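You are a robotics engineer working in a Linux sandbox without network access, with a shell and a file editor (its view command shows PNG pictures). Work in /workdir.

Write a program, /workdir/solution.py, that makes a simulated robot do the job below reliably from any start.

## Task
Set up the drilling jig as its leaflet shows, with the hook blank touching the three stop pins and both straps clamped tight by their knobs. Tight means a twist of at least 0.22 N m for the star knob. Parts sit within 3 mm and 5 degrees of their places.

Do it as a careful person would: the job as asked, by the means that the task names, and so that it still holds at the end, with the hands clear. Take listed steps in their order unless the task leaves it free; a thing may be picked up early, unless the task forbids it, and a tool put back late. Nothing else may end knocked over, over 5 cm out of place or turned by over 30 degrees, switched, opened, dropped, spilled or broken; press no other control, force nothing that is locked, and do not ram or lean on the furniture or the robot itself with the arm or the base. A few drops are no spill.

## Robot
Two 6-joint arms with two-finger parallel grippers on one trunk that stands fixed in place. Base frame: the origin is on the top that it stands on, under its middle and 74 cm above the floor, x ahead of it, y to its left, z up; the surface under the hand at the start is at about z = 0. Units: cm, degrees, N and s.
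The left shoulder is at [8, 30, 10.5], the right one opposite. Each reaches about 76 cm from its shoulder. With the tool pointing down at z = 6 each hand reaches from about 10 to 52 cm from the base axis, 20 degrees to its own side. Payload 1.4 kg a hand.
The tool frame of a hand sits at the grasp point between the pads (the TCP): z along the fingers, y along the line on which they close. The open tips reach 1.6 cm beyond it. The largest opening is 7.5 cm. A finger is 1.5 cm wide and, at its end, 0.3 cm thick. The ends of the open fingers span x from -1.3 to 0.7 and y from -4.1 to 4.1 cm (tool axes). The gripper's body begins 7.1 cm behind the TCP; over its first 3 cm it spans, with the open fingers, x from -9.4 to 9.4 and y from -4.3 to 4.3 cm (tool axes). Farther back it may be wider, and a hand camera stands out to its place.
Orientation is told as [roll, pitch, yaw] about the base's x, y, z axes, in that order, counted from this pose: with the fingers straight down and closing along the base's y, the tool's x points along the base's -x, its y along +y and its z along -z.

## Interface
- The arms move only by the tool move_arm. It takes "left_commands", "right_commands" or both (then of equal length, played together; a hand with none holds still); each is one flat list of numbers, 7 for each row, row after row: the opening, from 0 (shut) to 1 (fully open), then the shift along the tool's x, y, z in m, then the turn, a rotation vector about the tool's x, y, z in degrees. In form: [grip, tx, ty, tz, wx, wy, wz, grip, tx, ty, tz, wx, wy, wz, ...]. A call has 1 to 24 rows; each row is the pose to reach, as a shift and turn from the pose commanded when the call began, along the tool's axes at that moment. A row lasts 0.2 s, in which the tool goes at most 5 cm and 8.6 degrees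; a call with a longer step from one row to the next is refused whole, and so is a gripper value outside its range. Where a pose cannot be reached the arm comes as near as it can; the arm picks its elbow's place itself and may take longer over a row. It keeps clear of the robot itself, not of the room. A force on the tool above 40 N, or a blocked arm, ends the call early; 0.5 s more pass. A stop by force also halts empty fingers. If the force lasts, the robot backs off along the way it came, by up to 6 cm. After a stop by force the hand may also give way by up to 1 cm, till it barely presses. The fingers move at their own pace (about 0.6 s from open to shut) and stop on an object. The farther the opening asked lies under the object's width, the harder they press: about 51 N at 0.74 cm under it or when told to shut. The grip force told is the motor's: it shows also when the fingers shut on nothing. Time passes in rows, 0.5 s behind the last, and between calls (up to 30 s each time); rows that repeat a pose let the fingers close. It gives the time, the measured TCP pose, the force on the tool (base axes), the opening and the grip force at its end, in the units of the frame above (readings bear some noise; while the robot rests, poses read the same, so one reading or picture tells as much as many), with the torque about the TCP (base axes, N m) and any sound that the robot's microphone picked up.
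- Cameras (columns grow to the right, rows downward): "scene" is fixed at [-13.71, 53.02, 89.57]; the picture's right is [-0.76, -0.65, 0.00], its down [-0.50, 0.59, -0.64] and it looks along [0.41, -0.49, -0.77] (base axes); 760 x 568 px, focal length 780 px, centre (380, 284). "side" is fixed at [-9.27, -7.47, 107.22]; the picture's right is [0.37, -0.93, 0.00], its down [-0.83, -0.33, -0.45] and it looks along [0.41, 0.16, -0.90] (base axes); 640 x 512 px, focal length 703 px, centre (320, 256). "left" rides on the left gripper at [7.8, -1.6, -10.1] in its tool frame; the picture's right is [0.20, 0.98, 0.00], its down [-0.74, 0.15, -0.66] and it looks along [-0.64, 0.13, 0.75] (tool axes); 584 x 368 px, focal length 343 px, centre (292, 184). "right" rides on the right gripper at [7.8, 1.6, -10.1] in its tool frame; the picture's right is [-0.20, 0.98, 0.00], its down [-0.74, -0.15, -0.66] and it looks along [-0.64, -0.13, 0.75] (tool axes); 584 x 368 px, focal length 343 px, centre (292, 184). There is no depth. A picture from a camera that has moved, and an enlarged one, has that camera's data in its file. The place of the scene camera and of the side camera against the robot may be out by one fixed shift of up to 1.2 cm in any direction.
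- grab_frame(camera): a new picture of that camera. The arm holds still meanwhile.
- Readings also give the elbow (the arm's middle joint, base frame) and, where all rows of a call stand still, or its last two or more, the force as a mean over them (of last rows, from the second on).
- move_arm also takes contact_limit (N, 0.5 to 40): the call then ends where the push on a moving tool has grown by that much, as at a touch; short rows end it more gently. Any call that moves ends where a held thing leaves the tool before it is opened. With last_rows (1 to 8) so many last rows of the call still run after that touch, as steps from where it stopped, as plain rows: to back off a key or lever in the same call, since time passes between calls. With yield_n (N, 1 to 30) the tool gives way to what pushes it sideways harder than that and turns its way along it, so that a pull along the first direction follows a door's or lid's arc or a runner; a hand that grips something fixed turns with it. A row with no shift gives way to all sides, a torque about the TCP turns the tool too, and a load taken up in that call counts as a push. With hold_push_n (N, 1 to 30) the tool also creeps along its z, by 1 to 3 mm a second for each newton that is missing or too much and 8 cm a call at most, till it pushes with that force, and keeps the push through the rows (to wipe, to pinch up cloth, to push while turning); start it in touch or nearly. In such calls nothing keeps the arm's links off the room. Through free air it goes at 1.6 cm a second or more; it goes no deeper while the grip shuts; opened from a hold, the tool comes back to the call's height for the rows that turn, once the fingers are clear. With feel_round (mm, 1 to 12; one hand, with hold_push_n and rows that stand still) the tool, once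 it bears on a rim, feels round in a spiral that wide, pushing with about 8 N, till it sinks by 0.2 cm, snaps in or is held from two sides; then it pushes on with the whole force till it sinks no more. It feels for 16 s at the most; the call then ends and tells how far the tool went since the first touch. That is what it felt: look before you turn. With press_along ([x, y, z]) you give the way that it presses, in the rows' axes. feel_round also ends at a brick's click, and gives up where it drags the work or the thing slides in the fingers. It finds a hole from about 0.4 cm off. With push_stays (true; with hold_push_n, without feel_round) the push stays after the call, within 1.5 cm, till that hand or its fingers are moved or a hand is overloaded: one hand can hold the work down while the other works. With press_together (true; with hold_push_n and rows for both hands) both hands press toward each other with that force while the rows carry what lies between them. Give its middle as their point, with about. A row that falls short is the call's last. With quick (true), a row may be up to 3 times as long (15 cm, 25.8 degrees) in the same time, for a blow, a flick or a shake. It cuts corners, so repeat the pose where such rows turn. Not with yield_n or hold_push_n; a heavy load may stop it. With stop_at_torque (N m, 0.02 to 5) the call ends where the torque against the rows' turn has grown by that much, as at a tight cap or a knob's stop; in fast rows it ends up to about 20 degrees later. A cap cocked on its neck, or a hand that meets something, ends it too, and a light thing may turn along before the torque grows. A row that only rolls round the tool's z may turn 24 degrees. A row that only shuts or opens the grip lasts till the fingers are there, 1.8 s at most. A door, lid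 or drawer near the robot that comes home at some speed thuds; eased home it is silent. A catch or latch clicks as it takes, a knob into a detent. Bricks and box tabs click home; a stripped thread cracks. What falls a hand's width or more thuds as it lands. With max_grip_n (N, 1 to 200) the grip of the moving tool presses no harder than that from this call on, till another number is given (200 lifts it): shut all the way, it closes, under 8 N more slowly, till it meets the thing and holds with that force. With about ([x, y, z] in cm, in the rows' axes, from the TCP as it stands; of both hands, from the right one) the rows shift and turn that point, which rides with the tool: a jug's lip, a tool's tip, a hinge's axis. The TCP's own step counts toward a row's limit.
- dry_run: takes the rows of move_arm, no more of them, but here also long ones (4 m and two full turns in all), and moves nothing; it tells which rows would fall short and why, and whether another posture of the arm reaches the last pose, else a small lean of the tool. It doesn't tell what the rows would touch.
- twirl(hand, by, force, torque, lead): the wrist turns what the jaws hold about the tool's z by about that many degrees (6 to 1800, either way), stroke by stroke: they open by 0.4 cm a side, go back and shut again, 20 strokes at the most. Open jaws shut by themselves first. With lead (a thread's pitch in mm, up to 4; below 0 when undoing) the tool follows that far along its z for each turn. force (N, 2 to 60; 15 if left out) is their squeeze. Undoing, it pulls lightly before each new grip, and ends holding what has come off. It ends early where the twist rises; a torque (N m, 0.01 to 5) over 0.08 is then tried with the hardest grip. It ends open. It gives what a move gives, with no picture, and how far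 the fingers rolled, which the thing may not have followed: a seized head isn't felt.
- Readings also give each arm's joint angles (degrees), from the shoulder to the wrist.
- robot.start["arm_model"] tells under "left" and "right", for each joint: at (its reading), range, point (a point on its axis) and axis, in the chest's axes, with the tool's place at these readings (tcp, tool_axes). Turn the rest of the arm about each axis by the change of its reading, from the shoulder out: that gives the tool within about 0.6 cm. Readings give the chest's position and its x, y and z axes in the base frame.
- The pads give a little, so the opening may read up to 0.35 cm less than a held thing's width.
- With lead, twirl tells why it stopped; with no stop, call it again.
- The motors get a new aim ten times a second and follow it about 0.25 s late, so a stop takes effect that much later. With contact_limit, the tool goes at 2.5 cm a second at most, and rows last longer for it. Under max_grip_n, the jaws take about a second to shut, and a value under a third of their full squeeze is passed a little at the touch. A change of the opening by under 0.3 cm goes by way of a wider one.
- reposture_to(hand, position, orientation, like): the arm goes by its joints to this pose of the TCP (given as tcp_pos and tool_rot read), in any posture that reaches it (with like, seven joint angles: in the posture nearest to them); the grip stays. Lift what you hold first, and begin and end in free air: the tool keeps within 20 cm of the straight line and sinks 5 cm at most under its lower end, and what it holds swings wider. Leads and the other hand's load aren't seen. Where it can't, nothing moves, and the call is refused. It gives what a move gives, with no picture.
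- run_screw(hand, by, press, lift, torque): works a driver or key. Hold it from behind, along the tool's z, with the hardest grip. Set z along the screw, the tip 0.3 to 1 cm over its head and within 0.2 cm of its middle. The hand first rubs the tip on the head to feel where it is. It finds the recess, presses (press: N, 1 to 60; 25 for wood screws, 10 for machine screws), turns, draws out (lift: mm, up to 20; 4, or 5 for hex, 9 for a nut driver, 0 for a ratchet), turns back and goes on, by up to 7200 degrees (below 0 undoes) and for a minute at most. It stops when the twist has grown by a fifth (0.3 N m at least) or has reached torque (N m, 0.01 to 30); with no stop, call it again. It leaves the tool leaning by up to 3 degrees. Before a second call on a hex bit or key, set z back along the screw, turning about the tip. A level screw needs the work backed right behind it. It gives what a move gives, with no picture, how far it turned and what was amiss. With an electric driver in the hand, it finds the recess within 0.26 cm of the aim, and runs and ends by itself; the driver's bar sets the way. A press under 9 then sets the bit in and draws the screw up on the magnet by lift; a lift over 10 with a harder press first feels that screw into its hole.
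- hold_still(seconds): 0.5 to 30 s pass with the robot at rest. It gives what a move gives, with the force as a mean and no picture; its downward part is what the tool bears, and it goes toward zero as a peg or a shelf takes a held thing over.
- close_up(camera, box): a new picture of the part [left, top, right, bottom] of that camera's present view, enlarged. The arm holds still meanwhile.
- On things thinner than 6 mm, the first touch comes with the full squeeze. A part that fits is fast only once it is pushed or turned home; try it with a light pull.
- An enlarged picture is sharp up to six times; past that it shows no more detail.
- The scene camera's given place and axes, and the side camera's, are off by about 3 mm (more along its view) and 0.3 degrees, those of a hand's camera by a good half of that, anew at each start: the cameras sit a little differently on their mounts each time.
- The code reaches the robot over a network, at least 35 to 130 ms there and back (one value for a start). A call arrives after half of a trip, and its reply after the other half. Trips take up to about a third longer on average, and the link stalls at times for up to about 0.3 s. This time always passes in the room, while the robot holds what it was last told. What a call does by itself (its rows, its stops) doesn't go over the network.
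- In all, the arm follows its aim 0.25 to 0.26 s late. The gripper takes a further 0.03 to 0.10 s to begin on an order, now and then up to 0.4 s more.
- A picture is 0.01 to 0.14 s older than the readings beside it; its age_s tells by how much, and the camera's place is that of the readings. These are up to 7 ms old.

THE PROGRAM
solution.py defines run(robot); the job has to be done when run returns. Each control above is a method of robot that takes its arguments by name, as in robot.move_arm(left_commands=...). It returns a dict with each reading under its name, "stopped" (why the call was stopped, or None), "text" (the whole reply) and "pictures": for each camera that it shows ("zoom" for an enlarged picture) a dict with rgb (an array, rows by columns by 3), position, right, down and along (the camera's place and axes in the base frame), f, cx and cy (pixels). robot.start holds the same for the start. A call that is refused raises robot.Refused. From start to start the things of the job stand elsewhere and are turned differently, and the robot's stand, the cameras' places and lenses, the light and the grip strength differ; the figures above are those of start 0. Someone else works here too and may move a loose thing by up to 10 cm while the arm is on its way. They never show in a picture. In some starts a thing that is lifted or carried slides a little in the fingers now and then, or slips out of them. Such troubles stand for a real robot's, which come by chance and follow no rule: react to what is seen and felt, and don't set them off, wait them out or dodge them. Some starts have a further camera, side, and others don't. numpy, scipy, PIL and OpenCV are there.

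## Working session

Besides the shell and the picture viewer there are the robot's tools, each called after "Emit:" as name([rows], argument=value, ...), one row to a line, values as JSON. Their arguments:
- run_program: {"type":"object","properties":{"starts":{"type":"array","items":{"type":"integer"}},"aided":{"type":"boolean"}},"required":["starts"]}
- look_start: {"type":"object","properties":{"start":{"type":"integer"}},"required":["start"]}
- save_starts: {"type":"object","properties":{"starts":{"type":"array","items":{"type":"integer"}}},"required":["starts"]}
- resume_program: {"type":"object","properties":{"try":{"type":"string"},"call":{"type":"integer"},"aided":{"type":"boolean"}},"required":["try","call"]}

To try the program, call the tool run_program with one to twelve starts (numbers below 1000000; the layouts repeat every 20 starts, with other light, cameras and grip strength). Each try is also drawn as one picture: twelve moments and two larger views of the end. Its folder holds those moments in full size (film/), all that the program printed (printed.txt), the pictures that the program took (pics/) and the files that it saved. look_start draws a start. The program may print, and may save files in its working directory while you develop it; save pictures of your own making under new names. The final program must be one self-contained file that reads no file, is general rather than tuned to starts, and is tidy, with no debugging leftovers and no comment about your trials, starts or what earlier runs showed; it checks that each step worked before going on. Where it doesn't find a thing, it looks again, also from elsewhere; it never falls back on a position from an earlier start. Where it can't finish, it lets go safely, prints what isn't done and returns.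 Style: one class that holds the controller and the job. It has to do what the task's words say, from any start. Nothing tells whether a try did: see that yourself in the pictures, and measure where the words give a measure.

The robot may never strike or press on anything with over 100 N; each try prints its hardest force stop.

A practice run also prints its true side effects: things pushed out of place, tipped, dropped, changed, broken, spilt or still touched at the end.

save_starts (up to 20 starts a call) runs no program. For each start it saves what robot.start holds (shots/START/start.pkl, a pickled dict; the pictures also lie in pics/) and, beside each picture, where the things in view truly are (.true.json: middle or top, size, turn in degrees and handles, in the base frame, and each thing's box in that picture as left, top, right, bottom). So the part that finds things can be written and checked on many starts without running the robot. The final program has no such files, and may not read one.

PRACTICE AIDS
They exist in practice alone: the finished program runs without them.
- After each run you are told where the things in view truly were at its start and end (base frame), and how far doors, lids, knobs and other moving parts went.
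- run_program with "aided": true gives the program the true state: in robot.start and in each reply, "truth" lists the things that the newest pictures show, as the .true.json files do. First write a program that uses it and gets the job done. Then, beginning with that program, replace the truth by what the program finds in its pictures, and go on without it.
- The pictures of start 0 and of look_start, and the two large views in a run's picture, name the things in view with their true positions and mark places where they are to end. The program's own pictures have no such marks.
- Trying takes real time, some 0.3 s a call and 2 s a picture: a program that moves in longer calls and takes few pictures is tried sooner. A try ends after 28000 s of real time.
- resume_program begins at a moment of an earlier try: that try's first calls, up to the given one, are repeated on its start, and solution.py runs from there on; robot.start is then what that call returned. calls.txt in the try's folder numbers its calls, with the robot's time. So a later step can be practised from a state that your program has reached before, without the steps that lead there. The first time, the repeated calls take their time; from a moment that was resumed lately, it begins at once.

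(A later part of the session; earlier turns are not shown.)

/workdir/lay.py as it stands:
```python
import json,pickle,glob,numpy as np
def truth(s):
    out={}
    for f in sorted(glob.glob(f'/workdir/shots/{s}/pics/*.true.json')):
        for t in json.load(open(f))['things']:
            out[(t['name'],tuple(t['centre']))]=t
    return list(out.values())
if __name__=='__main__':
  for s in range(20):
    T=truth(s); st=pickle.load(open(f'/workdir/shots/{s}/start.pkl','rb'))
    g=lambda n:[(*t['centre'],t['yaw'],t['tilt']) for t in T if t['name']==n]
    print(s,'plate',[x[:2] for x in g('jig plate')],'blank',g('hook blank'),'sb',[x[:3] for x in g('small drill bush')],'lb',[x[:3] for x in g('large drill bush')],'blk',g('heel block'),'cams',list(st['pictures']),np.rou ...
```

```bash
cd /workdir && cat src/c_arm.py src/d_job.py
```

```text
# ---------------------------------------------------------------- arms
# A posture is (swing, shoulder, elbow, wrist pitch, wrist yaw, roll), counted alike for both arms.

ARM_FOOT = {"left": np.array([6.0, 30.0, 10.5]), "right": np.array([6.0, -30.0, 10.5])}
UPPER_ARM, FOREARM, ELBOW_BEND = 26.4, np.hypot(24.5, 6.0), np.degrees(np.arctan2(6.0, 24.5))
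WRIST_DROP, TOOL_ASIDE, TOOL_LENGTH = 7.4, 4.4, 16.63
JOINT_LOW, JOINT_HIGH = np.array([-120, -60, 28, -88, -45, -118.0]), np.array([120, 110, 165, 88, 45, 118.0])
FINGERS_DOWN = np.diag([-1.0, 1.0, -1.0])


def cross(a, b):
    return np.array([a[1] * b[2] - a[2] * b[1], a[2] * b[0] - a[0] * b[2], a[0] * b[1] - a[1] * b[0]])


def posture_for(hand, tool):
    """The posture that puts the tool at this pose; out of reach, it breaks a joint's limit."""
    ahead, along = tool[:3, 0], tool[:3, 2]
    wrist = tool[:3, 3] - TOOL_ASIDE * ahead - TOOL_LENGTH * along - ARM_FOOT[hand]
    swing = np.arctan2(wrist[1], wrist[0])
    out, side = np.array([np.cos(swing), np.sin(swing), 0]), np.array([-np.sin(swing), np.cos(swing), 0])
    hinge = unit(cross(along, side))
    knuckle = wrist - WRIST_DROP * cross(side, hinge)
    radius, height = knuckle @ out - 2.0, knuckle[2]
    span = np.clip(np.hypot(radius, height), 2, UPPER_ARM + FOREARM - 1e-6)
    shoulder = np.arctan2(radius, height) - np.arccos((UPPER_ARM ** 2 + span ** 2 - FOREARM ** 2) / (2 * UPPER_ARM * span))
    elbow = np.pi - np.arccos((UPPER_ARM ** 2 + FOREARM ** 2 - span ** 2) / (2 * UPPER_ARM * FOREARM)) + np.radians(ELBOW_BEND)
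    pitch = np.pi + np.arctan2(-hinge[2], hinge @ out) - shoulder - elbow
    roll = np.arctan2(-ahead @ cross(along, hinge), -ahead @ hinge)
    return np.degrees([swing, shoulder, elbow, pitch, np.arcsin(along @ side), roll])


def linkage(hand, posture):
    """The tool's pose, and a point on each joint's axis with that axis, in this posture."""
    swing, shoulder, elbow, pitch, yaw, roll = np.radians(posture)
    out, side = np.array([np.cos(swing), np.sin(swing), 0]), np.array([-np.sin(swing), np.cos(swing), 0])
    slope, dip = shoulder + elbow - np.radians(ELBOW_BEND), shoulder + elbow + pitch - np.pi
    points = [ARM_FOOT[hand], ARM_FOOT[hand] + 2.0 * out]
    points.append(points[1] + UPPER_ARM * (out * np.sin(shoulder) + Z * np.cos(shoulder)))
    points.append(points[2] + FOREARM * (out * np.sin(slope) + Z * np.cos(slope)))
    hinge = out * np.cos(dip) - Z * np.sin(dip)
    drop = cross(side, hinge)
    wrist = points[3] + WRIST_DROP * drop
    along = drop * np.cos(yaw) + side * np.sin(yaw)
    ahead = -hinge * np.cos(roll) - cross(along, hinge) * np.sin(roll)
    tool = pose(wrist + TOOL_ASIDE * ahead + TOOL_LENGTH * along, np.array([ahead, cross(along, ahead), along]).T)
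    return Record(tool=tool, points=np.array(points + [wrist, wrist]), axes=np.array([Z, side, side, side, hinge, along]))


def slack_of(posture):
    """How many degrees the posture keeps from the nearest joint limit."""
    return min((posture - JOINT_LOW).min(), (JOINT_HIGH - posture).min())


def tool_pose(yaw, lean=0.0):
    """The tool's turn with the fingers down, leaning away from the camera's side."""
    return pose(matrix=turn(Z * yaw) @ turn(-Y * lean) @ FINGERS_DOWN)


def camera_mount(side):
    axes = np.array([(-side * 0.203, 0.979, 0), (-0.7389, -side * 0.153, -0.656), (-0.6425, -side * 0.133, 0.7546)])
    return pose((7.78, side * 1.6, -10.11), Rotation.from_matrix(axes.T).as_matrix())


# What the readings may be out by: joint zeros, the foot's place and tilt, the tool's place and turn,
# the sag of shoulder and elbow, and last the play in each joint.
ERROR_SIZES = np.array([2.5] * 6 + [1.2, 1.2, 0.8, 0.4, 0.4] + [0.4] * 6 + [1.0] * 2 + [0.15] * 6)


def error_effects(chain):
    """The tool's shift and turn for one unit of each error, as columns."""
    place, axes = chain.tool[:3, 3], chain.tool[:3, :3].T
    joints = np.c_[np.radians(np.cross(chain.axes, place - chain.points)), chain.axes]
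    tilts = np.c_[np.radians(np.cross([X, Y], place - chain.points[0])), [X, Y]]
    levers = np.cross(chain.points[4] - chain.points[1:3], -Z) @ chain.axes[1] / 30
    still = np.zeros((3, 3))
    return np.vstack([joints, np.c_[np.eye(3), still], tilts, np.c_[axes, still], np.c_[still, axes],
                      joints[1:3] * levers[:, None], joints]).T


def friction_of(posture):
    """About how far each joint rests behind its aim."""
    return np.array([0.15, 0.12 + 0.0075 * abs(posture[1]), 0.26, 0.22, 0.27, 0.21])


def sag_of(chain, mass, point):
    """About how far each joint gives way to a mass (kg) at a point."""
    torques = (np.cross(point - chain.points, -0.0981 * mass * Z) * chain.axes).sum(axis=1)
    return torques * (0.45, 0.45, 0.45, 1.5, 2.3, 2.3)


def arm_balls(chain):
    """Middles and radii of balls that hold the arm, from its foot to the gripper's body."""
    foot, shoulder, elbow, knuckle, wrist = chain.points[:5]
    hinge, along = chain.axes[4:]
    crook = elbow + 5 * cross(unit(knuckle - elbow), chain.axes[2])
    links = [(foot - 8 * Z, shoulder, 3, 5.0), (shoulder, elbow, 7, 4.2), (elbow, crook, 2, 6.0), (crook, knuckle, 7, 4.6),
             (wrist + 4.5 * hinge, wrist + 7.2 * hinge, 2, 4.0), (wrist, wrist + 5.5 * along, 3, 3.6)]
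    return (np.vstack([np.linspace(a, b, count) for a, b, count, _ in links]),
            np.concatenate([np.full(count, radius) for _, _, count, radius in links]))


def obstacles_of(things):
    """The things' solids, made ready for many questions about distance."""
    planes, boxes = [], []
    for thing in things:
        for solid, corners in zip(thing.shape.solids, thing.shape.corners):
            normals, corners = solid[:, :3] @ thing.frame[:3, :3].T, carry(thing.frame, corners)
            planes.append(np.c_[normals, solid[:, 3] - normals @ thing.frame[:3, 3]])
            boxes.append((corners.min(axis=0), corners.max(axis=0)))
    return Record(planes=planes, low=np.array(boxes)[:, 0], high=np.array(boxes)[:, 1])


def gap_to(obstacles, points, radii=0.0, limit=3.0):
    """About the least distance between the obstacles and balls at these points, up to limit."""
    reach = limit + np.max(radii)
    near = ((obstacles.low < points.max(axis=0) + reach) & (obstacles.high > points.min(axis=0) - reach)).all(axis=1)
    for index in np.flatnonzero(near):
        planes = obstacles.planes[index]
        limit = min(limit, ((planes[:, :3] @ points.T + planes[:, 3:]).max(axis=0) - radii).min())
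    return limit


# ---------------------------------------------------------------- the job

# How each part is held: its mass, its width between the pads, how high the fingertips stay over its underside,
# the hand's yaws on it and offsets along it, the turn after which it looks the same, how far it is
# lifted straight, and how deep it goes into (or over) what takes it. A push is planned like a grasp.
GRIPS = {kind: Record(mass=mass, width=width, tip=tip, yaws=yaws, offsets=offsets, period=period, rise=rise, depth=depth)
         for kind, mass, width, tip, yaws, offsets, period, rise, depth in [
             ("pin", 0.03, 1.0, 2.55, [0], [0], 15, 1.7, 1.15),
             ("blank", 0.11, 5.5, 0.45, [90], [0, 1.5, -1.5], 180, 0.3, 0.0),
             ("template", 0.1, 5.8, 0.04, [90, -90], [0, 1.5, -1.5], 360, 0.5, 1.42),
             ("small bush", 0.03, 1.76, 0.8, [0], [0], 15, 0.3, 0.58),
             ("large bush", 0.05, 2.26, 0.8, [0], [0], 15, 0.3, 0.58),
             ("block", 0.5, 5.08, 0.8, [0], [0, 1], 180, 0.3, 0.73),
             ("strap", 0.2, 2.2, 0.1, [0], [0, 1.2, 2.4], 180, 0.5, 2.2),
             ("knob", 0.02, 3.8, 0.25, [0], [0], 60, 1.8, 0.4),
             ("push", 0.0, -1.4, 0.5, [0], [0], 180, 2.0, 0.0)]}
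PINCH = np.array([-0.1, 0.0, 0.9])
FULL_OPENING, STROKE_OPENING = 7.5, 6.2
# A small detour before each peck makes every joint take up its play on the same side.
DETOUR = np.array([0.45, 0.0, 0.0, 0.3, -0.5, 0.5])


class Trouble(Exception):
    """A step did not go as planned."""


class JigJob:
    """Controls both arms and sets up the jig. Places are told in the base frame, anchored on the plate."""

    def __init__(self, robot):
        self.robot, self.shapes = robot, part_shapes()
        self.skins = {kind: np.vstack([skin_of(corners, 0.7) for corners in shape.corners])
                      for kind, shape in self.shapes.items()}
        self.fingers = {side: finger_shape(side) for side in (-1, 1)}
        self.finger_skins = {side: np.vstack([skin_of(corners, spacing) for corners, spacing
                                              in zip(shape.corners, (0.45, 0.8, 1.8, 1.8))])
                             for side, shape in self.fingers.items()}
        self.arms = [self.new_arm("left", -1), self.new_arm("right", 1)]
        self.things, self.fixtures = [], []
        self.note(robot.start)
        for arm in self.arms:
            arm.aim, arm.opening = arm.posture, min(arm.width, FULL_OPENING)
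            self.doubt_aim(arm)

    @staticmethod
    def new_arm(hand, side):
        """An arm's state: error is what its readings are out by, traits scale its friction and its sag."""
        palm = palm_shape(side)
        return Record(hand=hand, side=side, mount=camera_mount(side), palm=palm, posture=None, held=None, parked=False,
                      palm_skin=np.vstack([skin_of(corners, 1.5) for corners in palm.corners]),
                      error=np.zeros(len(ERROR_SIZES)), doubt=np.diag(ERROR_SIZES ** 2),
                      traits=np.ones(12), lag_doubt=np.diag([0.0] * 6 + [0.25 ** 2] * 6 + [0.4 ** 2] * 6))

    def other(self, arm):
        return self.arms[arm is self.arms[0]]

    # ------------------------------------------------------------ where the hands are

    def note(self, reply):
        """Takes in the readings of a reply."""
        for arm in self.arms:
            turned = Rotation.from_euler("xyz", reply[arm.hand + "_tool_rot"], degrees=True).as_matrix()
            posture = posture_for(arm.hand, pose(reply[arm.hand + "_tcp_pos"], turned @ FINGERS_DOWN))
            if arm.posture is not None:
                self.forget_play(arm, np.exp(-np.abs(posture - arm.posture) / 3))
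            arm.posture, arm.width = posture, reply[arm.hand + "_grip_width"]
            arm.force, arm.torque = (np.array(reply[f"{arm.hand}_wrist_{name}"]) for name in ("force", "torque"))

    @staticmethod
    def forget_play(arm, kept):
        kept = np.r_[np.ones(len(ERROR_SIZES) - 6), np.broadcast_to(kept, 6)]
        arm.error = arm.error * kept
        arm.doubt = arm.doubt * np.outer(kept, kept) + np.diag((1 - kept ** 2) * ERROR_SIZES ** 2)

    @staticmethod
    def tool(arm, posture=None):
        """Where the tool truly is, in the present posture or another."""
        chain = linkage(arm.hand, arm.posture if posture is None else posture)
        return nudged(chain.tool, error_effects(chain) @ arm.error)

    def posture_at(self, arm, tool, rounds=2):
        """The posture that truly puts the tool there."""
        reading, posture = tool, posture_for(arm.hand, tool)
        for _ in range(rounds):
            reading = nudged(reading, step_between(self.tool(arm, posture), tool))
            posture = posture_for(arm.hand, reading)
        return posture

    def posture_near(self, arm, tool):
        """Like posture_at, but the tool leans outward as far as its reach calls for."""
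        side = unit(cross(Z, tool[:3, 3] - ARM_FOOT[arm.hand]))
        for lean in range(50):
            posture = self.posture_at(arm, nudged(tool, np.r_[0, 0, 0, -lean * side]))
            if slack_of(posture) > 0.7:
                return posture
        raise Trouble("a pose is out of reach")

    # ------------------------------------------------------------ how the soft joints follow their aim

    @staticmethod
    def lag_effects(arm, posture, ways):
        """How far the aim has to lead joints that last moved these ways, for one unit of each trait."""
        sag = np.zeros(6)
        if arm.held:
            chain = linkage(arm.hand, posture)
            sag = sag_of(chain, GRIPS[arm.held.kind].mass, (chain.tool @ arm.held.hold)[:3, 3])
        return np.c_[np.diag(friction_of(posture) * ways), np.diag(-sag)]

    @staticmethod
    def doubt_aim(arm, share=1.0):
        """Allows for the commanded pose not being where it is thought to be, as after a stop."""
        carrier = step_carrier(-linkage(arm.hand, arm.posture).tool[:3, 3])
        arm.lag_doubt[:6, :6] += share ** 2 * carrier @ np.linalg.inv(spread(0.4, 0.6)) @ carrier.T

    def learn_lag(self, arm, ways, runs):
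        """Learns the commanded pose and the traits from where the joints came to rest in free air."""
        chain = linkage(arm.hand, arm.posture)
        to_joints = np.linalg.inv(error_effects(chain)[:, :6])
        effects = np.c_[-to_joints @ step_carrier(chain.tool[:3, 3]), self.lag_effects(arm, arm.posture, ways)]
        miss = arm.aim - arm.posture - effects[:, 6:] @ arm.traits
        noise = to_joints @ np.linalg.inv(spread(0.07, 0.1)) @ to_joints.T
        noise += np.diag(0.09 ** 2 + (runs < 0.3) * friction_of(arm.posture) ** 2)
        surprise = miss @ np.linalg.solve(effects @ arm.lag_doubt @ effects.T + noise, miss)
        self.doubt_aim(arm, 1.0 if surprise > 30 else 0.04)
        gain = arm.lag_doubt @ effects.T @ np.linalg.inv(effects @ arm.lag_doubt @ effects.T + noise)
        change = gain @ miss
        arm.aim, arm.traits = arm.aim - effects[:, :6] @ change[:6], np.clip(arm.traits + change[6:], 0.2, 2.5)
        arm.lag_doubt = arm.lag_doubt - gain @ effects @ arm.lag_doubt

    # ------------------------------------------------------------ moving

    def send(self, arm, aims, opening=None, **options):
        """Plays the aims as rows. Returns why the last call was stopped, or None."""
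        arm.opening = arm.opening if opening is None else float(np.clip(opening, 0, FULL_OPENING))
        arm.parked = False
        for first in range(0, len(aims), 24):
            back, rows, spin = inverse(linkage(arm.hand, arm.aim).tool), [], np.zeros(3)
            for aim in aims[first:first + 24]:
                step = back @ linkage(arm.hand, aim).tool
                last, spin = spin, turn_vector(step)
                spin = spin - 360 * unit(spin) if np.linalg.norm(spin - last) > 180 else spin
                rows += [arm.opening / FULL_OPENING, *step[:3, 3] / 100, *spin]
            reply = self.robot.move_arm(**{arm.hand + "_commands": [float(value) for value in rows]}, **options)
            self.note(reply)
            arm.aim = arm.posture if reply["stopped"] else aim
            if reply["stopped"]:
                self.doubt_aim(arm)
                break
        return reply["stopped"]

    @staticmethod
    def rows_along(arm, knots, pace):
        """Postures through the knots, at most pace cm apart, eased at both ends."""
        knots = np.array(knots)
        tools = [linkage(arm.hand, knot).tool for knot in knots]
        steps = np.array([step_between(a, b) for a, b in zip(tools[:-1], tools[1:])])
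        lengths = np.max([np.linalg.norm(steps[:, :3], axis=1), np.linalg.norm(steps[:, 3:], axis=1) / 1.9,
                          np.abs(np.diff(knots, axis=0)) @ (0.6, 0.3, 0.2, 0.1, 0.1, 0.1)], axis=0)
        marks = np.r_[0, np.cumsum(lengths + 1e-6)]
        count = int(marks[-1] / pace * 1.3) + 1
        share = np.arange(1, count + 1) / count
        share -= 0.3 * np.sin(2 * np.pi * share) / (2 * np.pi)
        return list(np.array([np.interp(share * marks[-1], marks, column) for column in knots.T]).T)

    def follow(self, arm, legs, opening=None, pace=3.0, wait=0, free=True, **options):
        """Moves along legs of knots, after wait rows for the fingers; the aim leads by friction and sag."""
        aims, last, resting, ways, runs = [arm.aim] * wait, arm.posture, arm.posture, np.zeros(6), np.zeros(6)
        for knots, pace in zip(legs, np.broadcast_to(pace, len(legs))):
            for last in self.rows_along(arm, [last] + list(knots), pace):
                step = np.where(np.abs(last - resting) > 0.05, last - resting, 0)
                runs = runs * (step * ways >= 0) + np.abs(step)
                ways, resting = np.where(step, np.sign(step), ways), resting + step
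                aims.append(np.clip(last + self.lag_effects(arm, last, ways) @ arm.traits, JOINT_LOW, JOINT_HIGH))
        stopped = self.send(arm, aims, opening, **options)
        if free and not stopped:
            self.learn_lag(arm, ways, runs)
        return stopped

    def line(self, arm, start, end):
        """Knots on the straight way between two poses of the tool."""
        step = step_between(start, end)
        count = int(np.linalg.norm(step[:3]) / 1.5) + 1
        return [self.posture_near(arm, nudged(start, step * (index + 1) / count)) for index in range(count)]

    def shift(self, arm, *tools, pace=1.2, **options):
        """Moves the tool straight through poses near by."""
        starts = (self.tool(arm), *tools)
        return self.follow(arm, [self.line(arm, a, b) for a, b in zip(starts, tools)], pace=pace, **options)

    def settle(self, arm, tool, across, height):
        """Corrects the tool's pose till it rests this near to the one asked."""
        for _ in range(3):
            miss = step_between(self.tool(arm), tool)
            if np.linalg.norm(miss[:2]) > across or abs(miss[2]) > height or np.linalg.norm(miss[3:]) > 1.2:
                self.shift(arm, tool, pace=0.4)

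    def obstacles(self, *spared):
        held = [arm.held for arm in self.arms]
        return obstacles_of([thing for thing in self.fixtures + self.things
                             if not any(thing is other for other in (*spared, *held))])

    def hand_points(self, arm, opening, load=None):
        """Points all over the hand and its load, in the tool's frame."""
        points = [arm.palm_skin] + [skin + Y * side * opening / 2 for side, skin in self.finger_skins.items()]
        return np.vstack(points + ([carry(load.hold, self.skins[load.kind])] if load else []))

    def gap(self, arm, posture, points, obstacles):
        """The least distance of the hand and the arm from everything else in this posture."""
        chain = linkage(arm.hand, posture)
        tool = nudged(chain.tool, error_effects(chain) @ arm.error)
        balls, radii = arm_balls(chain)
        balls, points = balls + tool[:3, 3] - chain.tool[:3, 3], carry(tool, points)
        others, sizes = arm_balls(linkage(self.other(arm).hand, self.other(arm).rest))
        others, sizes = np.vstack([others, balls[:10]]), np.r_[sizes + 2, radii[:10]]
        to_hand = np.linalg.norm(points[::5, None] - others, axis=2) - sizes
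        to_arm = np.linalg.norm(balls[10:, None] - others[:-10], axis=2) - sizes[:-10] - radii[10:, None]
        return min(gap_to(obstacles, points), gap_to(obstacles, balls[6:], radii[6:] + 0.5), to_hand.min(), to_arm.min())

    def travel(self, arm, goal, opening=None):
        """Takes the tool up, across and down to a pose, by the lowest way that is clear."""
        start, obstacles = self.tool(arm), self.obstacles()
        points = self.hand_points(arm, max(arm.width, opening or 0), arm.held)
        best = Record(gap=-9)
        for height in (0, 6, 8, 10, 12, 14, 16, 19):
            tops = [lifted(end, max(0, height - end[2, 3])) for end in (start, goal)]
            try:
                up, down = self.line(arm, start, tops[0]), self.line(arm, tops[1], goal)
                over = self.posture_near(arm, tops[1])
            except Trouble:
                continue
            drawn_in = [np.r_[end[0], arm.rest[1:5], end[5]] for end in (up[-1], over)]
            for across in ([over], drawn_in + [over]):
                way = up[-1:] + self.rows_along(arm, up[-1:] + across, 1.8)
                gap = min(self.gap(arm, posture, points, obstacles) for posture in way)
                gap -= 0.5 * (len(across) > 1 and height < 12)
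                if gap > best.gap + 0.1:
                    best = Record(gap=gap, legs=[up, across, down])
                if best.gap > 1.3:
                    break
            if best.gap > 1.3:
                break
        if best.gap < 0.3:
            raise Trouble("there is no clear way for the arm")
        stopped = self.follow(arm, best.legs, opening, (3.0, 3.4, 2.4))
        if stopped:
            raise Trouble(f"the arm was stopped on its way: {stopped}")

    def park(self, arm):
        if not arm.parked:
            self.travel(arm, self.tool(arm, arm.rest))
            arm.parked = True

    def choose_rests(self):
        """Gives each arm a drawn-in posture, swung as far out of the way as the room allows."""
        obstacles = self.obstacles()
        for arm in self.arms:
            folded = posture_for(arm.hand, lifted(pose(ARM_FOOT[arm.hand] + 22 * X), 4) @ tool_pose(0))
            for swing in range(60, -1, -5):
                arm.rest = np.r_[-arm.side * swing, folded[1:]]
                balls, radii = arm_balls(linkage(arm.hand, arm.rest))
                if gap_to(obstacles, balls[6:], radii[6:], 6) >= 5:
                    break

    # ------------------------------------------------------------ seeing with the hands

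    def hand_view(self, arm, box=None):
        if box is None:
            picture = self.robot.grab_frame(camera=arm.hand)["pictures"][arm.hand]
        else:
            picture = self.robot.close_up(camera=arm.hand, box=[int(edge) for edge in box])["pictures"]["zoom"]
        view = view_of(picture)
        self.place_view(arm, view, self.tool(arm))
        return view

    def place_view(self, arm, view, tool):
        body = Record(solids=arm.palm.solids[:1])
        view.tool, view.frame = tool, tool @ arm.mount
        view.blinds = [(body, tool, 0.1)] + [(shape, tool @ pose(Y * side * arm.width / 2), 0.1)
                                            for side, shape in self.fingers.items()]

    def calibrate_camera(self, arm):
        """Finds how the hand's camera sits on its mount from the open fingers in its picture."""
        view = self.hand_view(arm)
        view.frame, view.blinds = arm.mount, []
        fingers = [Record(shape=shape, frame=pose(Y * side * arm.width / 2)) for side, shape in self.fingers.items()]
        result = fit(view, fingers, [], {}, (arm.mount, arm.mount, spread(0.13, 0.2)), (6, 4, 2.5, 1.5, 1, 0.8))
        if result.total > 0.5:
            arm.mount = view.frame

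    def look(self, arm, loose=(), view=None):
        """Fits a picture of the hand's camera to the known things, and learns where the hand truly is.

        loose lists (thing, information) for things whose poses are fitted along. Each thing is left
        with the support it found. Returns the view, whose tool is the hand's true pose.
        """
        view = view or self.hand_view(arm)
        expected, effects = self.tool(arm), error_effects(linkage(arm.hand, arm.posture))
        doubt = effects @ arm.doubt @ effects.T + np.linalg.inv(spread(0.02, 0.08))
        things = [thing for thing in self.things if thing is not arm.held]
        frames = [thing.frame for thing in things]
        priors = {0: (self.plate.frame, spread((0.06, 0.06, 0.01), (0.01, 0.01, 0.15)))}
        priors.update({number: (thing.frame, information) for number, thing in enumerate(things)
                       for other, information in loose if thing is other})

        def begin_at(tool):
            self.place_view(arm, view, tool)
            if arm.held:
                view.blinds.append((arm.held.shape, tool @ arm.held.hold, 0.12))
            for thing, frame in zip(things, frames):
                thing.frame = frame

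        def attempt(tool, widths):
            begin_at(tool)
            result = fit(view, things, things, priors, (tool, expected, np.linalg.inv(doubt)), widths)
            result.frames, result.merit = [thing.frame for thing in things], result.total - result.cost / 300
            return result

        unsure = np.sqrt(np.trace(doubt[3:, 3:])) > 1.0
        results = [attempt(expected, (4, 2, 1.2, 0.8))]
        if unsure or results[0].merit < 0.45:
            begin_at(expected)
            results += [attempt(frame @ inverse(arm.mount), (6, 3, 1.5, 0.8))
                        for frame in camera_guesses(view, things, 60 if unsure else 21)]
        result = max(results, key=lambda result: result.merit)
        view.sure = result.merit > (0.3 if result.amount.sum() > 25 else 0.6)
        for number, thing in enumerate(things):
            thing.frame = result.frames[number] if view.sure else frames[number]
            thing.support, thing.shown = result.share[number] * view.sure, result.amount[number]
        if view.sure:
            gain = arm.doubt @ effects.T @ np.linalg.inv(doubt)
            arm.error = arm.error + gain @ step_between(expected, result.pivot)
            arm.doubt = arm.doubt - gain @ (doubt - result.covariance[:6, :6]) @ gain.T
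        self.place_view(arm, view, result.pivot if view.sure else expected)
        view.result = result
        return view
```

```bash
cd /workdir && cat src/e_plan.py src/f_handle.py
```

```text
    # ------------------------------------------------------------ choosing hand and grasp

    @staticmethod
    def grasps(kind):
        """The ways to hold a part, as poses of the tool on it, the plainest first."""
        grip, found = GRIPS[kind], []
        for lean in (0, 7, 13, 19, 25, 30, -10):
            height = grip.tip + 0.66 * np.cos(np.radians(lean)) + 0.66 * abs(np.sin(np.radians(lean)))
            for yaw in grip.yaws:
                for offset in grip.offsets:
                    tool = flat_pose(0, 0, height, yaw) @ pose(-offset * X) @ tool_pose(0, lean) @ pose(-PINCH)
                    found.append(Record(tool=tool, lean=lean, cost=(lean / 11) ** 2 + abs(offset) * 0.5))
        return sorted(found, key=lambda grasp: grasp.cost)

    def stance(self, arm, kind, frame, grasp, rise, obstacles, rolls=(0,)):
        """The best way for the arm to hold a part at frame with this grasp, or None.

        Its tool is the tool's pose told from frame, its spin the turn of the part that it goes with.
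        """
        options, found = [], []
        for spin in range(0, 360, GRIPS[kind].period):
            for roll in rolls:
                tool = flat_pose(0, 0, 0, spin) @ grasp.tool @ pose(PINCH + Z * -abs(roll) / 25, turn(X * roll)) @ pose(-PINCH)
                high = self.posture_at(arm, lifted(frame @ tool, rise + 0.5), 1)
                low = self.posture_at(arm, lifted(frame @ tool, 0.3), 1) if slack_of(high) > 1.5 else high
                slack = min(slack_of(low), slack_of(high))
                if slack > 1.5:
                    cost = max(0, 6 - slack) * 0.4 + (low[5] / 80) ** 2 + abs(low[4]) / 30 + abs(roll) / 3
                    options.append(Record(cost=cost, tool=tool, spin=spin, posture=low))
        points = self.hand_points(arm, GRIPS[kind].width + 1.4)
        for option in sorted(options, key=lambda option: option.cost):
            if found and option.cost > min(other.cost for other in found):
                break
            gap = self.gap(arm, option.posture, points, obstacles)
            if gap > 0.12:
                option.cost += max(0, 0.7 - gap) * 4
                found.append(option)
        return min(found, key=lambda option: option.cost, default=None)

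    @staticmethod
    def stroke_tool(seat, spin):
        """The upright tool's pose round a knob whose stud rises from seat."""
        return seat @ flat_pose(0, 0, GRIPS["knob"].tip + 0.66, spin) @ tool_pose(0) @ pose(-PINCH)

    def stroke_stance(self, arm, seat, obstacles):
        """The longest clockwise stroke of the arm about a stud, from spin to last, or None."""
        points, best, run = self.hand_points(arm, STROKE_OPENING), [], []
        for spin in range(240, -241, -10):
            posture = self.posture_at(arm, self.stroke_tool(seat, spin), 1)
            free = abs(posture[5]) < 112 and slack_of(posture) > -1 and self.gap(arm, posture, points, obstacles) > 0.25
            run = run + [spin] if free else []
            best = max(best, run, key=len)
        return Record(spin=best[0], last=best[-1], cost=(24 - len(best)) / 2) if len(best) > 6 else None

    def best_leg(self, thing, start, end, final, known):
        """The cheapest single carry of the thing from start to end, or None. known keeps stances found."""
        grip, obstacles, best = GRIPS[thing.kind], known.setdefault("obstacles", self.obstacles(thing)), None
        for number, grasp in enumerate(self.grasps(thing.kind)):
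            if best and grasp.cost > best.cost or (final and thing.kind == "knob" and grasp.lean):
                break
            for arm in self.arms:
                keys = [(arm.hand, number, frame.tobytes(), role) for frame, role in ((start, "pick"), (end, "put"))]
                if keys[0] not in known:
                    rolls = (0, 7, -7, 14, -14) if thing.kind == "block" else (0,)
                    known[keys[0]] = self.stance(arm, thing.kind, start, grasp, grip.rise, obstacles, rolls)
                if known[keys[0]] and keys[1] not in known:
                    known[keys[1]] = (self.stroke_stance(arm, end, obstacles) if final and thing.kind == "knob" else
                                      self.stance(arm, thing.kind, end, grasp, grip.depth * final, obstacles))
                pick, put = known[keys[0]], known.get(keys[1])
                if pick and put and (best is None or grasp.cost + pick.cost + put.cost < best.cost):
                    best = Record(arm=arm, grasp=grasp, pick=pick, put=put, end=end, final=final,
                                  cost=grasp.cost + pick.cost + put.cost)
        return best

    def free_spots(self, thing, count=5):
        """Poses where the thing can be put down between the arms, clear of all else."""
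        obstacles, spots = self.obstacles(thing), []
        body = self.skins[thing.kind] * (1, 1, 0) + Z * 0.6
        yaws = (0, 45, 90, 135) if GRIPS[thing.kind].period >= 180 else (0,)
        places = sorted(((x, y) for x in range(10, 40, 2) for y in range(-14, 15, 2)),
                        key=lambda place: np.hypot(place[0] - 14, abs(place[1]) + 20))
        for x, y in places:
            if all(np.hypot(x - spot[0, 3], y - spot[1, 3]) > 3.9 for spot in spots):
                for yaw in yaws:
                    frame = self.resting(thing.shape, x, y, yaw)
                    wide = np.vstack([carry(frame, body) + shift * 2.0 for shift in (X, -X, Y, -Y)])
                    if tilt_of(frame) < 0.1 and gap_to(obstacles, wide) > 0.5 and self.edge_distance(frame) > 2:
                        spots.append(frame)
            if len({spot[:2, 3].tobytes() for spot in spots}) >= count:
                break
        return spots

    def edge_distance(self, frame):
        place = carry(inverse(self.board.frame), frame[:3, 3])
        return abs(max(abs(place[0] - 12.25) - 26, abs(place[1]) - 43))

    def resting(self, shape, x, y, yaw):
        """How a part lies at this place: on the board, on the table, or aslant across the board's edge."""
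        place = carry(inverse(self.board.frame), (x, y, 0))[:2] - (12.25, 0)
        axis = np.argmax(np.abs(place) - (26, 43))
        beyond, outward = abs(place[axis]) - (26, 43)[axis], self.board.frame[:3, axis] * np.sign(place[axis])
        corners = np.vstack(shape.corners)
        extent = (corners[corners[:, 2] < 0.2] @ turn(Z * yaw).T @ outward).max()
        if beyond <= 0 or beyond >= extent or extent < 1.5:
            return flat_pose(x, y, BOARD_TOP * (beyond <= 0), yaw)
        slope = np.arcsin(min(BOARD_TOP / (beyond + extent), 0.5))
        return pose((x, y, BOARD_TOP - beyond * np.tan(slope)), turn(cross(Z, outward) * np.degrees(slope)) @ turn(Z * yaw))

    def plan(self, thing, goal):
        """The next carry of the thing: to its goal, or to a spot from where a hand can take it there."""
        known = {}
        best = self.best_leg(thing, thing.frame, goal, True, known)
        least = best.cost if best else np.inf
        for spot in self.free_spots(thing) if least > 7 else []:
            second = self.best_leg(thing, spot, goal, True, known)
            first = second and second.cost + 5 < least and self.best_leg(thing, thing.frame, spot, False, known)
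            if first and first.cost + second.cost + 5 < least:
                best, least = first, first.cost + second.cost + 5
        if best is None:
            raise Trouble(f"no hand can take the {thing.kind} to its place")
        return best

    # ------------------------------------------------------------ the scene

    def lay_out(self, frame):
        """Sets down the board, the plate and the parts that have rests on the board."""
        self.board = Record(kind="board", shape=board_shape(), frame=frame)
        self.plate = Record(kind="plate", shape=plate_shape(), frame=frame)
        pole = new_shape(1)
        add_cylinder(pole, 0, 0, 6, 0, 90, 0)
        self.fixtures = [Record(shape=room_shape(), frame=frame), Record(shape=pole, frame=np.eye(4))]
        self.things = [self.board, self.plate]
        for kind, places, height, yaw in [("pin", PIN_RESTS, BOARD_TOP, 0), ("template", [TEMPLATE_REST], 2.2, 0),
                                          ("strap", STRAP_RESTS, 2.2, 90), ("knob", KNOB_RESTS, 2.0, 0)]:
            for x, y in places:
                self.add_part(kind, frame @ flat_pose(x, y, height, yaw))

    def add_part(self, kind, frame):
        self.things.append(Record(kind=kind, shape=self.shapes[kind], frame=frame, placed=False))
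        return self.things[-1]

    def on_plate(self, x, y, z=PLATE_TOP):
        return self.plate.frame @ flat_pose(x, y, z)

    # ------------------------------------------------------------ handling parts

    def held_frame(self, arm):
        return self.tool(arm) @ arm.held.hold

    def inspect(self, arm, thing):
        """Fits the pose of a part that lies before the hand."""
        lying = spread((0.3, 0.3, 0.03), (0.4, 0.4, 4)) if tilt_of(thing.frame) < 3 else spread(0.3, 4)
        self.look(arm, [(thing, lying)])

    def fit_held(self, arm, view, hold, play):
        """Fits the held part's pose in the hand. It can slide along the pads and pivot between them."""
        thing, carrier = arm.held, step_carrier(hold[:3, 3] - PINCH)
        doubt = carrier @ np.linalg.inv(spread((0.06 * play, 0.03, 0.06 * play), (0.4, 1.2 * play, 0.4))) @ carrier.T
        tool, model = view.tool, Record(shape=thing.shape, frame=hold)
        others = [Record(shape=other.shape, frame=inverse(tool) @ other.frame) for other in self.things if other is not thing]
        self.place_view(arm, view, np.eye(4))
        result = fit(view, [model], others + [model], {0: (hold, np.linalg.inv(doubt))}, None,
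                     (3, 1.5, 0.8) if play <= 1 else (8, 5, 3, 1.5, 0.8))
        self.place_view(arm, view, tool)
        return Record(hold=model.frame, support=result.share[0])

    def watch(self, arm, fresh=False):
        """Looks at the surroundings, and at how the part sits in the hand."""
        thing, view = arm.held, self.look(arm)
        kept = self.fit_held(arm, view, thing.hold, 1.0 if fresh else 0.05)
        if kept.support < 0.8:
            down = view.tool[2, :3] * -1
            slid = max((self.fit_held(arm, view, pose(down * drop) @ thing.hold, 6) for drop in (0, 0.5, 1.0)),
                       key=lambda found: found.support)
            kept = slid if slid.support > kept.support + 0.17 else kept
        thing.hold, thing.support = kept.hold, kept.support

    def pick(self, leg, thing):
        arm, grip = leg.arm, GRIPS[thing.kind]
        self.park(self.other(arm))
        over = top_of(thing.shape) - grip.tip + 0.6
        self.travel(arm, lifted(thing.frame @ leg.pick.tool, over + 1.2), grip.width + 1.6)
        self.inspect(arm, thing)
        self.shift(arm, lifted(thing.frame @ leg.pick.tool, over), thing.frame @ leg.pick.tool, pace=1.0)
        self.inspect(arm, thing)
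        self.settle(arm, thing.frame @ leg.pick.tool, 0.16, 0.13)
        self.send(arm, [arm.aim], 0, max_grip_n=200)
        if abs(arm.width - grip.width + 0.1) > 0.35:
            raise Trouble(f"the fingers did not close on the {thing.kind}")
        thing.frame = thing.frame @ flat_pose(0, 0, 0, leg.pick.spin)
        planned, found = inverse(leg.grasp.tool), inverse(self.tool(arm)) @ thing.frame
        arm.held, thing.hold = thing, nudged(planned, step_between(planned, found) * (1, 0, 1, 0, 1, 0))
        self.shift(arm, lifted(self.tool(arm), grip.rise + 0.9), pace=0.8)
        self.forget_play(arm, 0.3)
        self.watch(arm, fresh=True)

    def peck(self, arm, frame):
        """Lifts the held part and brings it straight down on frame, with a light push."""
        hold, now = inverse(arm.held.hold), self.held_frame(arm)
        up, over = (self.posture_near(arm, lifted(place, frame[2, 3] + 0.45 - place[2, 3]) @ hold) for place in (now, frame))
        legs = [[up if now[2, 3] < frame[2, 3] + 0.3 else over], [over + DETOUR], [over],
                self.line(arm, lifted(frame, 0.45) @ hold, lifted(frame, -0.45) @ hold)]
        return self.follow(arm, legs, pace=(0.7, 0.9, 0.9, 0.3), free=False)

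    def enter(self, arm, goal):
        """Pecks about till the held part finds its hole, or its peg, and takes it down to the goal."""
        depth = GRIPS[arm.held.kind].depth
        entry, spots = lifted(goal, depth), grid_of(0.6, 0.03)
        odds, drift, touches = (1 + (spots ** 2).sum(axis=1) / 0.03) ** -2.5, np.zeros(2), [0.0]
        for count in range(36):
            offset = spots[cv2.GaussianBlur(odds.reshape(41, 41), (0, 0), 2.5).argmax()]
            rim, twist = np.median(touches[-5:]), (0, 0.6, -0.6)[count % 3] * (count > 8)
            self.peck(arm, nudged(entry, np.r_[offset - drift, rim, 0, 0, twist]))
            landed = step_between(entry, self.held_frame(arm))
            if landed[2] < rim - 0.13 and self.lower(arm, goal) < rim + 0.35 * depth:
                return
            touches.append(landed[2])
            odds *= 1 - 0.85 * np.exp(-0.5 * ((spots - landed[:2]) ** 2).sum(axis=1) / 0.06 ** 2)
            drift += np.clip(landed[:2] - offset, -0.3, 0.3) * max(0.25, 0.6 / (count + 1))
            if count % 6 == 3:
                self.look(arm)
        raise Trouble(f"the {arm.held.kind} does not go in")

    def lower(self, arm, goal):
        """Takes the held part straight down to the goal's height. Returns how far it stays above it."""
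        push = 0.7
        while push < 1.3:
            now = self.held_frame(arm)
            height = max(now[2, 3] - push, goal[2, 3] - push / 3)
            self.shift(arm, pose((*now[:2, 3], height), goal[:3, :3]) @ inverse(arm.held.hold), pace=0.35, free=False)
            left = self.held_frame(arm)[2, 3] - goal[2, 3]
            if left < 0.1:
                break
            push += 0.4 * (now[2, 3] - goal[2, 3] - left < 0.1)
        return left

    def let_go(self, arm):
        """Stops pushing, opens the fingers and takes them up, clear of the part."""
        thing = arm.held
        self.send(arm, [arm.posture])
        thing.frame, arm.held = self.held_frame(arm), None
        self.forget_play(arm, 0.3)
        clear = lifted(self.tool(arm), top_of(thing.shape) - GRIPS[thing.kind].tip + 1.2)
        self.shift(arm, clear, opening=arm.width + 1.5, wait=2, pace=1.0)

    def bring(self, thing, goal):
        """Gets the thing into a hand above its goal. Returns the last leg, whose end is turned to suit the hand."""
        for _ in range(3):
            leg = self.plan(thing, goal)
            self.pick(leg, thing)
            arm, leg.end = leg.arm, leg.end @ flat_pose(0, 0, 0, leg.put.spin)
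            self.travel(arm, lifted(leg.end, GRIPS[thing.kind].depth * leg.final + 1.4) @ inverse(thing.hold))
            self.watch(arm)
            if leg.final:
                return leg
            self.put_down(arm, leg.end)
            self.inspect(arm, thing)
        raise Trouble(f"no hand can take the {thing.kind} to its place")

    def put_down(self, arm, frame):
        """Sets the held part on a flat place."""
        over = lifted(frame, 0.5) @ inverse(arm.held.hold)
        self.shift(arm, over, pace=0.5)
        self.settle(arm, over, 0.17, 0.3)
        if self.lower(arm, frame) > 0.25:
            raise Trouble(f"something is in the way of the {arm.held.kind}")
        self.let_go(arm)

    # ------------------------------------------------------------ pushing and screwing

    def push(self, blank, point, way, bias):
        """Pushes the blank with shut fingers at a point of its side, along way, till the pins hold it up."""
        face = pose(point, turn(Z * np.degrees(np.arctan2(-way[0], way[1]))))
        end = self.on_plate(BLANK_X, 0) @ face
        reached = max(0, -carry(inverse(end), (self.unspun(blank) @ face)[:3, 3])[1])
        start, obstacles, options = end @ pose(-Y * (reached + 1.05)), self.obstacles(), []
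        for grasp in self.grasps("push"):
            for arm in self.arms:
                if not options or grasp.cost < min(option.cost for option in options):
                    stance = self.stance(arm, "push", start, grasp, GRIPS["push"].rise, obstacles)
                    options += [Record(cost=grasp.cost + stance.cost + 2 * arm.parked, arm=arm, tool=stance.tool)] if stance else []
        if not options:
            raise Trouble("no hand can push the blank")
        best = min(options, key=lambda option: option.cost)
        arm = best.arm
        self.park(self.other(arm))
        self.travel(arm, lifted(start @ best.tool, 2.2), 0)
        self.inspect(arm, blank)
        self.shift(arm, lifted(start @ best.tool, 1.7), start @ best.tool, pace=0.7)
        self.settle(arm, start @ best.tool, 0.4, 0.2)
        self.shift(arm, end @ pose((bias, 0.1, 0)) @ best.tool, pace=0.25, free=False)
        self.shift(arm, start @ best.tool, lifted(start @ best.tool, 2.2), pace=0.8)
        self.inspect(arm, blank)

    def unspun(self, blank):
        """The blank's frame, counted from the end that lies toward the side pin."""
        return blank.frame @ flat_pose(0, 0, 0, 180 * (blank.frame[:3, 1] @ self.plate.frame[:3, 1] < 0))

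    def stroke(self, arm, seat, first, last, sink, pace, **options):
        """Takes the hand round a stud from one spin to another, sinking on the way."""
        spins = np.linspace(first, last, int(abs(first - last) / 10) + 2)[1:]
        knots = [self.posture_near(arm, lifted(self.stroke_tool(seat, spin), -sink)) for spin in spins]
        return self.follow(arm, [knots], pace=pace, quick=True, **options)
```

```bash
cd /workdir && cat devlog.py devtruth.py exp4.py mock.py
```

```text
import pickle,time,traceback,sys
class Rob:
    def __init__(s,r): s.r=r; s.start=r.start; s.Refused=r.Refused; s.n=0; s.pic=0; s.t=0; s.truth=r.start.get('truth'); s.last=None; s.hush=False
    def __getattr__(s,name):
        def call(**kw):
            rep=getattr(s.r,name)(**kw); s.n+=1; s.t=rep.get('t',s.t); s.last=rep
            if rep.get('truth'): s.truth=rep['truth']
            if name in('grab_frame','close_up'): s.pic+=1
            extra=[l for l in rep.get('text','').split('\n') if l and not l.startswith(('left_','right_','chest','t:','left joints','right joints'))]
            if name=='move_arm' and (rep.get('stopped') or extra): print('   !',s.n,{k:v for k,v in kw.items() if 'commands' not in k},extra)
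            return rep
        return call
def f2(a): return '['+' '.join('%.2f'%x for x in np.ravel(a))+']'
NAMES={'pin':'stop pin','blank':'hook blank','template':'drilling template','small bush':'small drill bush','large bush':'large drill bush','block':'heel block','strap':'clamp strap','knob':'star knob'}
class Dev(JigJob):
    LOG=[]; MOVES=[]; TEXT=[]; goal=None
    def say(s,*a,loud=False):
        line=' '.join(str(x) for x in ('%d|%d|%.0fs'%(s.robot.n,s.robot.pic,s.robot.t),*a)); s.TEXT.append(line)
        if loud: print(line)
    def snap(s,tag,arm,view):
        s.LOG.append(dict(tag=tag,pic=s.robot.pic,n=s.robot.n,hand=arm.hand if arm else None,frame=view.frame,f=view.f,centre=view.centre,tool=getattr(view,'tool',None),width=arm.width if arm else 0,mount=arm.mount if arm else None,
            posture=arm.posture if arm else None,truth=s.robot.truth,things=[(t.kind,t.frame,any(t is a.held for a in s.arms),getattr(t,'hold',None)) for t in s.things]))
    def send(s,arm,aims,opening=None,**o):
        before=(arm.aim,arm.posture); st=super().send(arm,aims,opening,**o)
        s.MOVES.append(dict(n=s.robot.n,t=s.robot.t,hand=arm.hand,before=before,aims=np.array(aims),posture=arm.posture,force=arm.force,torque=arm.torque,width=arm.width,held=arm.held and (arm.held.kind,arm.held.hold),options=o,stopped=st,traits=arm.traits,tool=s.tool(arm)))
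        return st
    def learn_lag(s,arm,ways,runs):
        a=arm.aim; super().learn_lag(arm,ways,runs); s.MOVES[-1].update(ways=ways,runs=runs,fix=arm.aim-a)
    def follow(s,arm,legs,*a,**k):
        st=super().follow(arm,legs,*a,**k); s.MOVES[-1].update(target=legs[-1][-1]); return st
    def look(s,arm,loose=(),view=None):
        e=s.tool(arm); fr=[t.frame for t,_ in loose]; t0=time.process_time(); v=super().look(arm,loose,view); r=v.result
        s.say('   look',arm.hand[0],'sure' if v.sure else 'UNSURE','%.2f/%d c%.0f'%(r.total,r.amount.sum(),r.cost),'d',f2(step_between(e,v.tool)),*['%s %.2f/%d %s'%(t.kind,t.support,t.shown,f2(step_between(f,t.frame))) for (t,_),f in zip(loose,fr)],'%.1fs'%(time.process_time()-t0),loud=not v.sure)
        s.snap('look',arm,v); return v
    def watch(s,arm,*a,**k):
        h=arm.held.hold; super().watch(arm,*a,**k); d=step_between(h,arm.held.hold)
        s.say('   held %.2f'%arm.held.support,'d',f2(d),'w',arm.width,s.true_of(arm.held,s.held_frame(arm)),f2(s.held_frame(arm)[:3,3]),loud=np.abs(d[:3]).max()>0.2)
        s.LOG[-1]['things']=[(t.kind,t.frame,any(t is a.held for a in s.arms),getattr(t,'hold',None)) for t in s.things]
    def peck(s,arm,frame):
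        r=super().peck(arm,frame); s.pecks+=1
        s.say('     peck aim',f2(step_between(s.goal,frame)[:3]),'at',f2(step_between(s.goal,s.held_frame(arm))),'F',arm.force); return r
    def enter(s,arm,goal): s.goal=goal; s.pecks=0; return super().enter(arm,goal)
    def lower(s,arm,goal):
        r=super().lower(arm,goal); s.say('     lowered',f2(step_between(goal,s.held_frame(arm))),'F',arm.force); return r
    def true_of(s,thing,frame=None):
        c=[t for t in s.robot.truth or [] if t['name']==NAMES[thing.kind]]; frame=thing.frame if frame is None else frame
        if not c: return None
        t=min(c,key=lambda t:np.linalg.norm(np.array(t['centre'][:2])-frame[:2,3])); return t['centre'],t['yaw'],t['tilt'],t['foot_top_z']
    def dump(s):
        pickle.dump(s.LOG,open('log.pkl','wb')); pickle.dump(s.MOVES,open('moves.pkl','wb')); open('trace.txt','w').write('\n'.join(s.TEXT)+'\n')
KINDS={'hook blank':('blank',90,.95),'small drill bush':('small bush',0,0),'large drill bush':('large bush',0,0),'heel block':('block',90,0)}
def world_from_truth(job,T):
    b=[t for t in T if 'template' in t['name']][0]['centre']
    job.lay_out(flat_pose(b[0]-9.75,b[1]-26.5,0))
    for t in T:
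        if t['name'] in KINDS:
            k,y,_=KINDS[t['name']]; job.add_part(k,job.resting(job.shapes[k],*t['centre'][:2],t['yaw']+y))
    job.choose_rests()
def goals(job):
    G=[('pin',job.on_plate(*h,HOLE_BOTTOM)) for h in PIN_HOLES]+[('blank',job.on_plate(BLANK_X,0)),('template',job.on_plate(TEMPLATE_X,0,BLANK_TOP))]
    G+=[(k,job.on_plate(TEMPLATE_X+x,y,BLANK_TOP+0.01)) for k,(x,y,r) in BUSH_HOLES.items()]
    G+=[('block',job.on_plate(BLOCK_X,y)) for x,y in STUDS]+[('strap',job.on_plate(x,y,BLOCK_TOP)) for x,y in STUDS]+[('knob',job.on_plate(x,y,STUD_TOP-0.4)) for x,y in STUDS]
    return G
def survey(j):
    for arm in j.arms: j.calibrate_camera(arm)
    for arm in j.arms: j.look(arm)
def knob_test(j,leg,th,g,curve):
    arm=leg.arm; first,last=leg.put.spin,leg.put.last; th.frame=j.held_frame(arm); arm.held=None
    j.say('strokes',first,last,loud=True)
    for i in range(22):
        y0=yaw_of(j.tool(arm)); arm.held=None
        st=j.stroke(arm,g,first,last,0.3 if i<2 else 0.1,6.3,opening=0,wait=1,free=False,stop_at_torque=0.3,max_grip_n=20)
        th.frame=pose(th.frame[:3,3],turn(Z*(yaw_of(j.tool(arm))-y0))@th.frame[:3,:3])
        w,F,T=arm.width,arm.force,arm.torque; end=j.tool(arm); lag=arm.aim-arm.posture
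        if i<2 or st: j.look(arm,[(th,spread((.05,.05,.15),(1,1,6)))])
        j.say('turn',i,st,'w',w,'F',F,'T',T,'at',f2(step_between(j.stroke_tool(g,last),end)),'lag',f2(lag),loud=bool(st) or i<2)
        if st and th.frame[2,3]<6.55: break
        j.send(arm,[arm.posture])
        j.stroke(arm,g,wrapped(yaw_of(j.tool(arm))-180-(first+last)/2)+(first+last)/2,first,0,11,opening=STROKE_OPENING,wait=1)
        j.look(arm,[(th,spread((.05,.05,.15),(1,1,6)))]); j.say('  back',f2(step_between(j.stroke_tool(g,first),j.tool(arm))),f2(th.frame[:3,3]),'%.0f'%yaw_of(th.frame),j.true_of(th),loud=i%4==0)
    if curve:
        j.send(arm,[arm.posture],0,max_grip_n=200); spin=wrapped(yaw_of(j.tool(arm))-180-(first+last)/2)+(first+last)/2
        if spin-last<70:
            j.stroke(arm,g,spin,first,0,11,opening=STROKE_OPENING,wait=1); spin=first; j.send(arm,[arm.aim],0)
        for i in range(1,21):
            j.follow(arm,[[j.posture_near(arm,j.stroke_tool(g,spin-3*i))]],free=False); j.look(arm) if i%4==0 else None
            j.say('curve',3*i,'rolled %.1f'%wrapped(spin+180-yaw_of(j.tool(arm))),'T',arm.torque,'lag',f2(arm.aim-arm.posture),'w',arm.width,j.true_of(th) if i%4==0 else '',loud=True)
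    arm.held=th; th.hold=inverse(j.tool(arm))@th.frame; j.let_go(arm)
def run(robot):
    R=Rob(robot); j=Dev(R); world_from_truth(j,R.truth)
    survey(j); G=goals(j); side=int(j.plate.frame[1,3]>10)
    for num in (3,4,7+side,9+side,11+side):
        k,g=G[num]
        try:
            c=[t for t in j.things if t.kind==k and not t.placed]; th=min(c,key=lambda t:t.frame[1,3]); th.placed=True
            j.say('==',k); leg=j.bring(th,g); arm=leg.arm; j.say('brought',k,arm.hand,leg.grasp.lean,'w',arm.width,f2(th.hold[:3,3]),loud=True); j.pecks=0
            if k in('blank','template'): j.put_down(arm,leg.end)
            else:
                j.enter(arm,leg.end)
                if k=='knob': knob_test(j,leg,th,g,True)
                else: j.let_go(arm)
            j.look(arm,[(th,spread((.2,.2,.1),2))]); j.say('RESULT',k,j.pecks,f2(step_between(leg.end,th.frame)),'%.2f'%th.support,j.true_of(th),loud=True)
        except Exception:
            traceback.print_exc(file=sys.stdout); break
    j.dump()
# kinematic mock without pictures or contact: catches crashes and refused rows
import sys,pickle,os
from lay import truth
src=open('solution.py').read(); exec(src)
class Mock:
    class Refused(Exception): pass
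    def __init__(s,k):
        s.start=pickle.load(open(f'/workdir/shots/{k}/start.pkl','rb')); s.start['truth']=truth(k); s.t=0; s.rng=np.random.default_rng(k)
        s.cmd={h:pose(s.start[h+'_tcp_pos'],Rotation.from_euler('xyz',s.start[h+'_tool_rot'],degrees=True).as_matrix()@FINGERS_DOWN) for h in ARM_FOOT}
        s.q={h:posture_for(h,s.cmd[h]) for h in ARM_FOOT}; s.w={h:7.5 for h in ARM_FOOT}
    def reply(s):
        r=dict(stopped=None,text='',t=s.t)
        for h in ARM_FOOT:
            T=linkage(h,s.q[h]).tool
            r.update({h+'_tcp_pos':T[:3,3],h+'_tool_rot':Rotation.from_matrix(T[:3,:3]@FINGERS_DOWN).as_euler('xyz',degrees=True),h+'_grip_width':s.w[h],h+'_wrist_force':[0,0,0],h+'_wrist_torque':[0,0,0]})
        return r
    def move_arm(s,quick=False,**k):
        h=[h for h in ARM_FOOT if h+'_commands' in k][0]; rows=np.reshape(k[h+'_commands'],(-1,7)); assert len(rows)<=24; last=np.eye(4); C=s.cmd[h]; n=s.rng.normal(size=6)*[.07,.07,.07,.1,.1,.1]
        for r in rows:
            D=pose(r[1:4]*100,turn(r[4:])); d=step_between(last,D); last=D; m=3 if quick else 1
            assert np.linalg.norm(d[:3])<5*m and np.linalg.norm(d[3:])<8.6*m and 0<=r[0]<=1,(d,quick)
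            s.cmd[h]=C@D; a=posture_for(h,nudged(s.cmd[h],n)); f=friction_of(a)*1.1; s.q[h]=np.clip(s.q[h],a-f,a+f)
        w=r[0]*7.5
        if w==0:
            near=[t for t in JOB[0].things[2:] if np.linalg.norm(t.frame[:2,3]-s.cmd[h][:2,3])<4 and s.cmd[h][2,3]-t.frame[2,3]<5]
            if near and k.get('max_grip_n'): w=GRIPS[min(near,key=lambda t:np.linalg.norm(t.frame[:3,3]+Z*GRIPS[t.kind].tip-s.cmd[h][:3,3])).kind].width-.1
            elif s.closed.get(h): w=s.w[h]
        s.closed[h]=r[0]==0; s.w[h]=w; s.t+=len(rows)*.2+.5
        return s.reply()
    closed={}
JOB=[None]
def look(s,arm,loose=(),view=None):
    JOB[0]=s; s.robot.pic+=1
    for t in s.things: t.support,t.shown=0.9,50
    return Record(tool=s.tool(arm),sure=True,frame=np.eye(4),f=1,centre=0,result=Record(total=1,amount=np.ones(1),cost=0))
JigJob.look=look; JigJob.calibrate_camera=lambda s,a:None; JigJob.fit_held=lambda s,a,v,h,p:Record(hold=h,support=.9)
os.chdir('tmp')
for k in sys.argv[1:]:
    t0=time.process_time(); run(Mock(int(k))); print('cpu',time.process_time()-t0)
```

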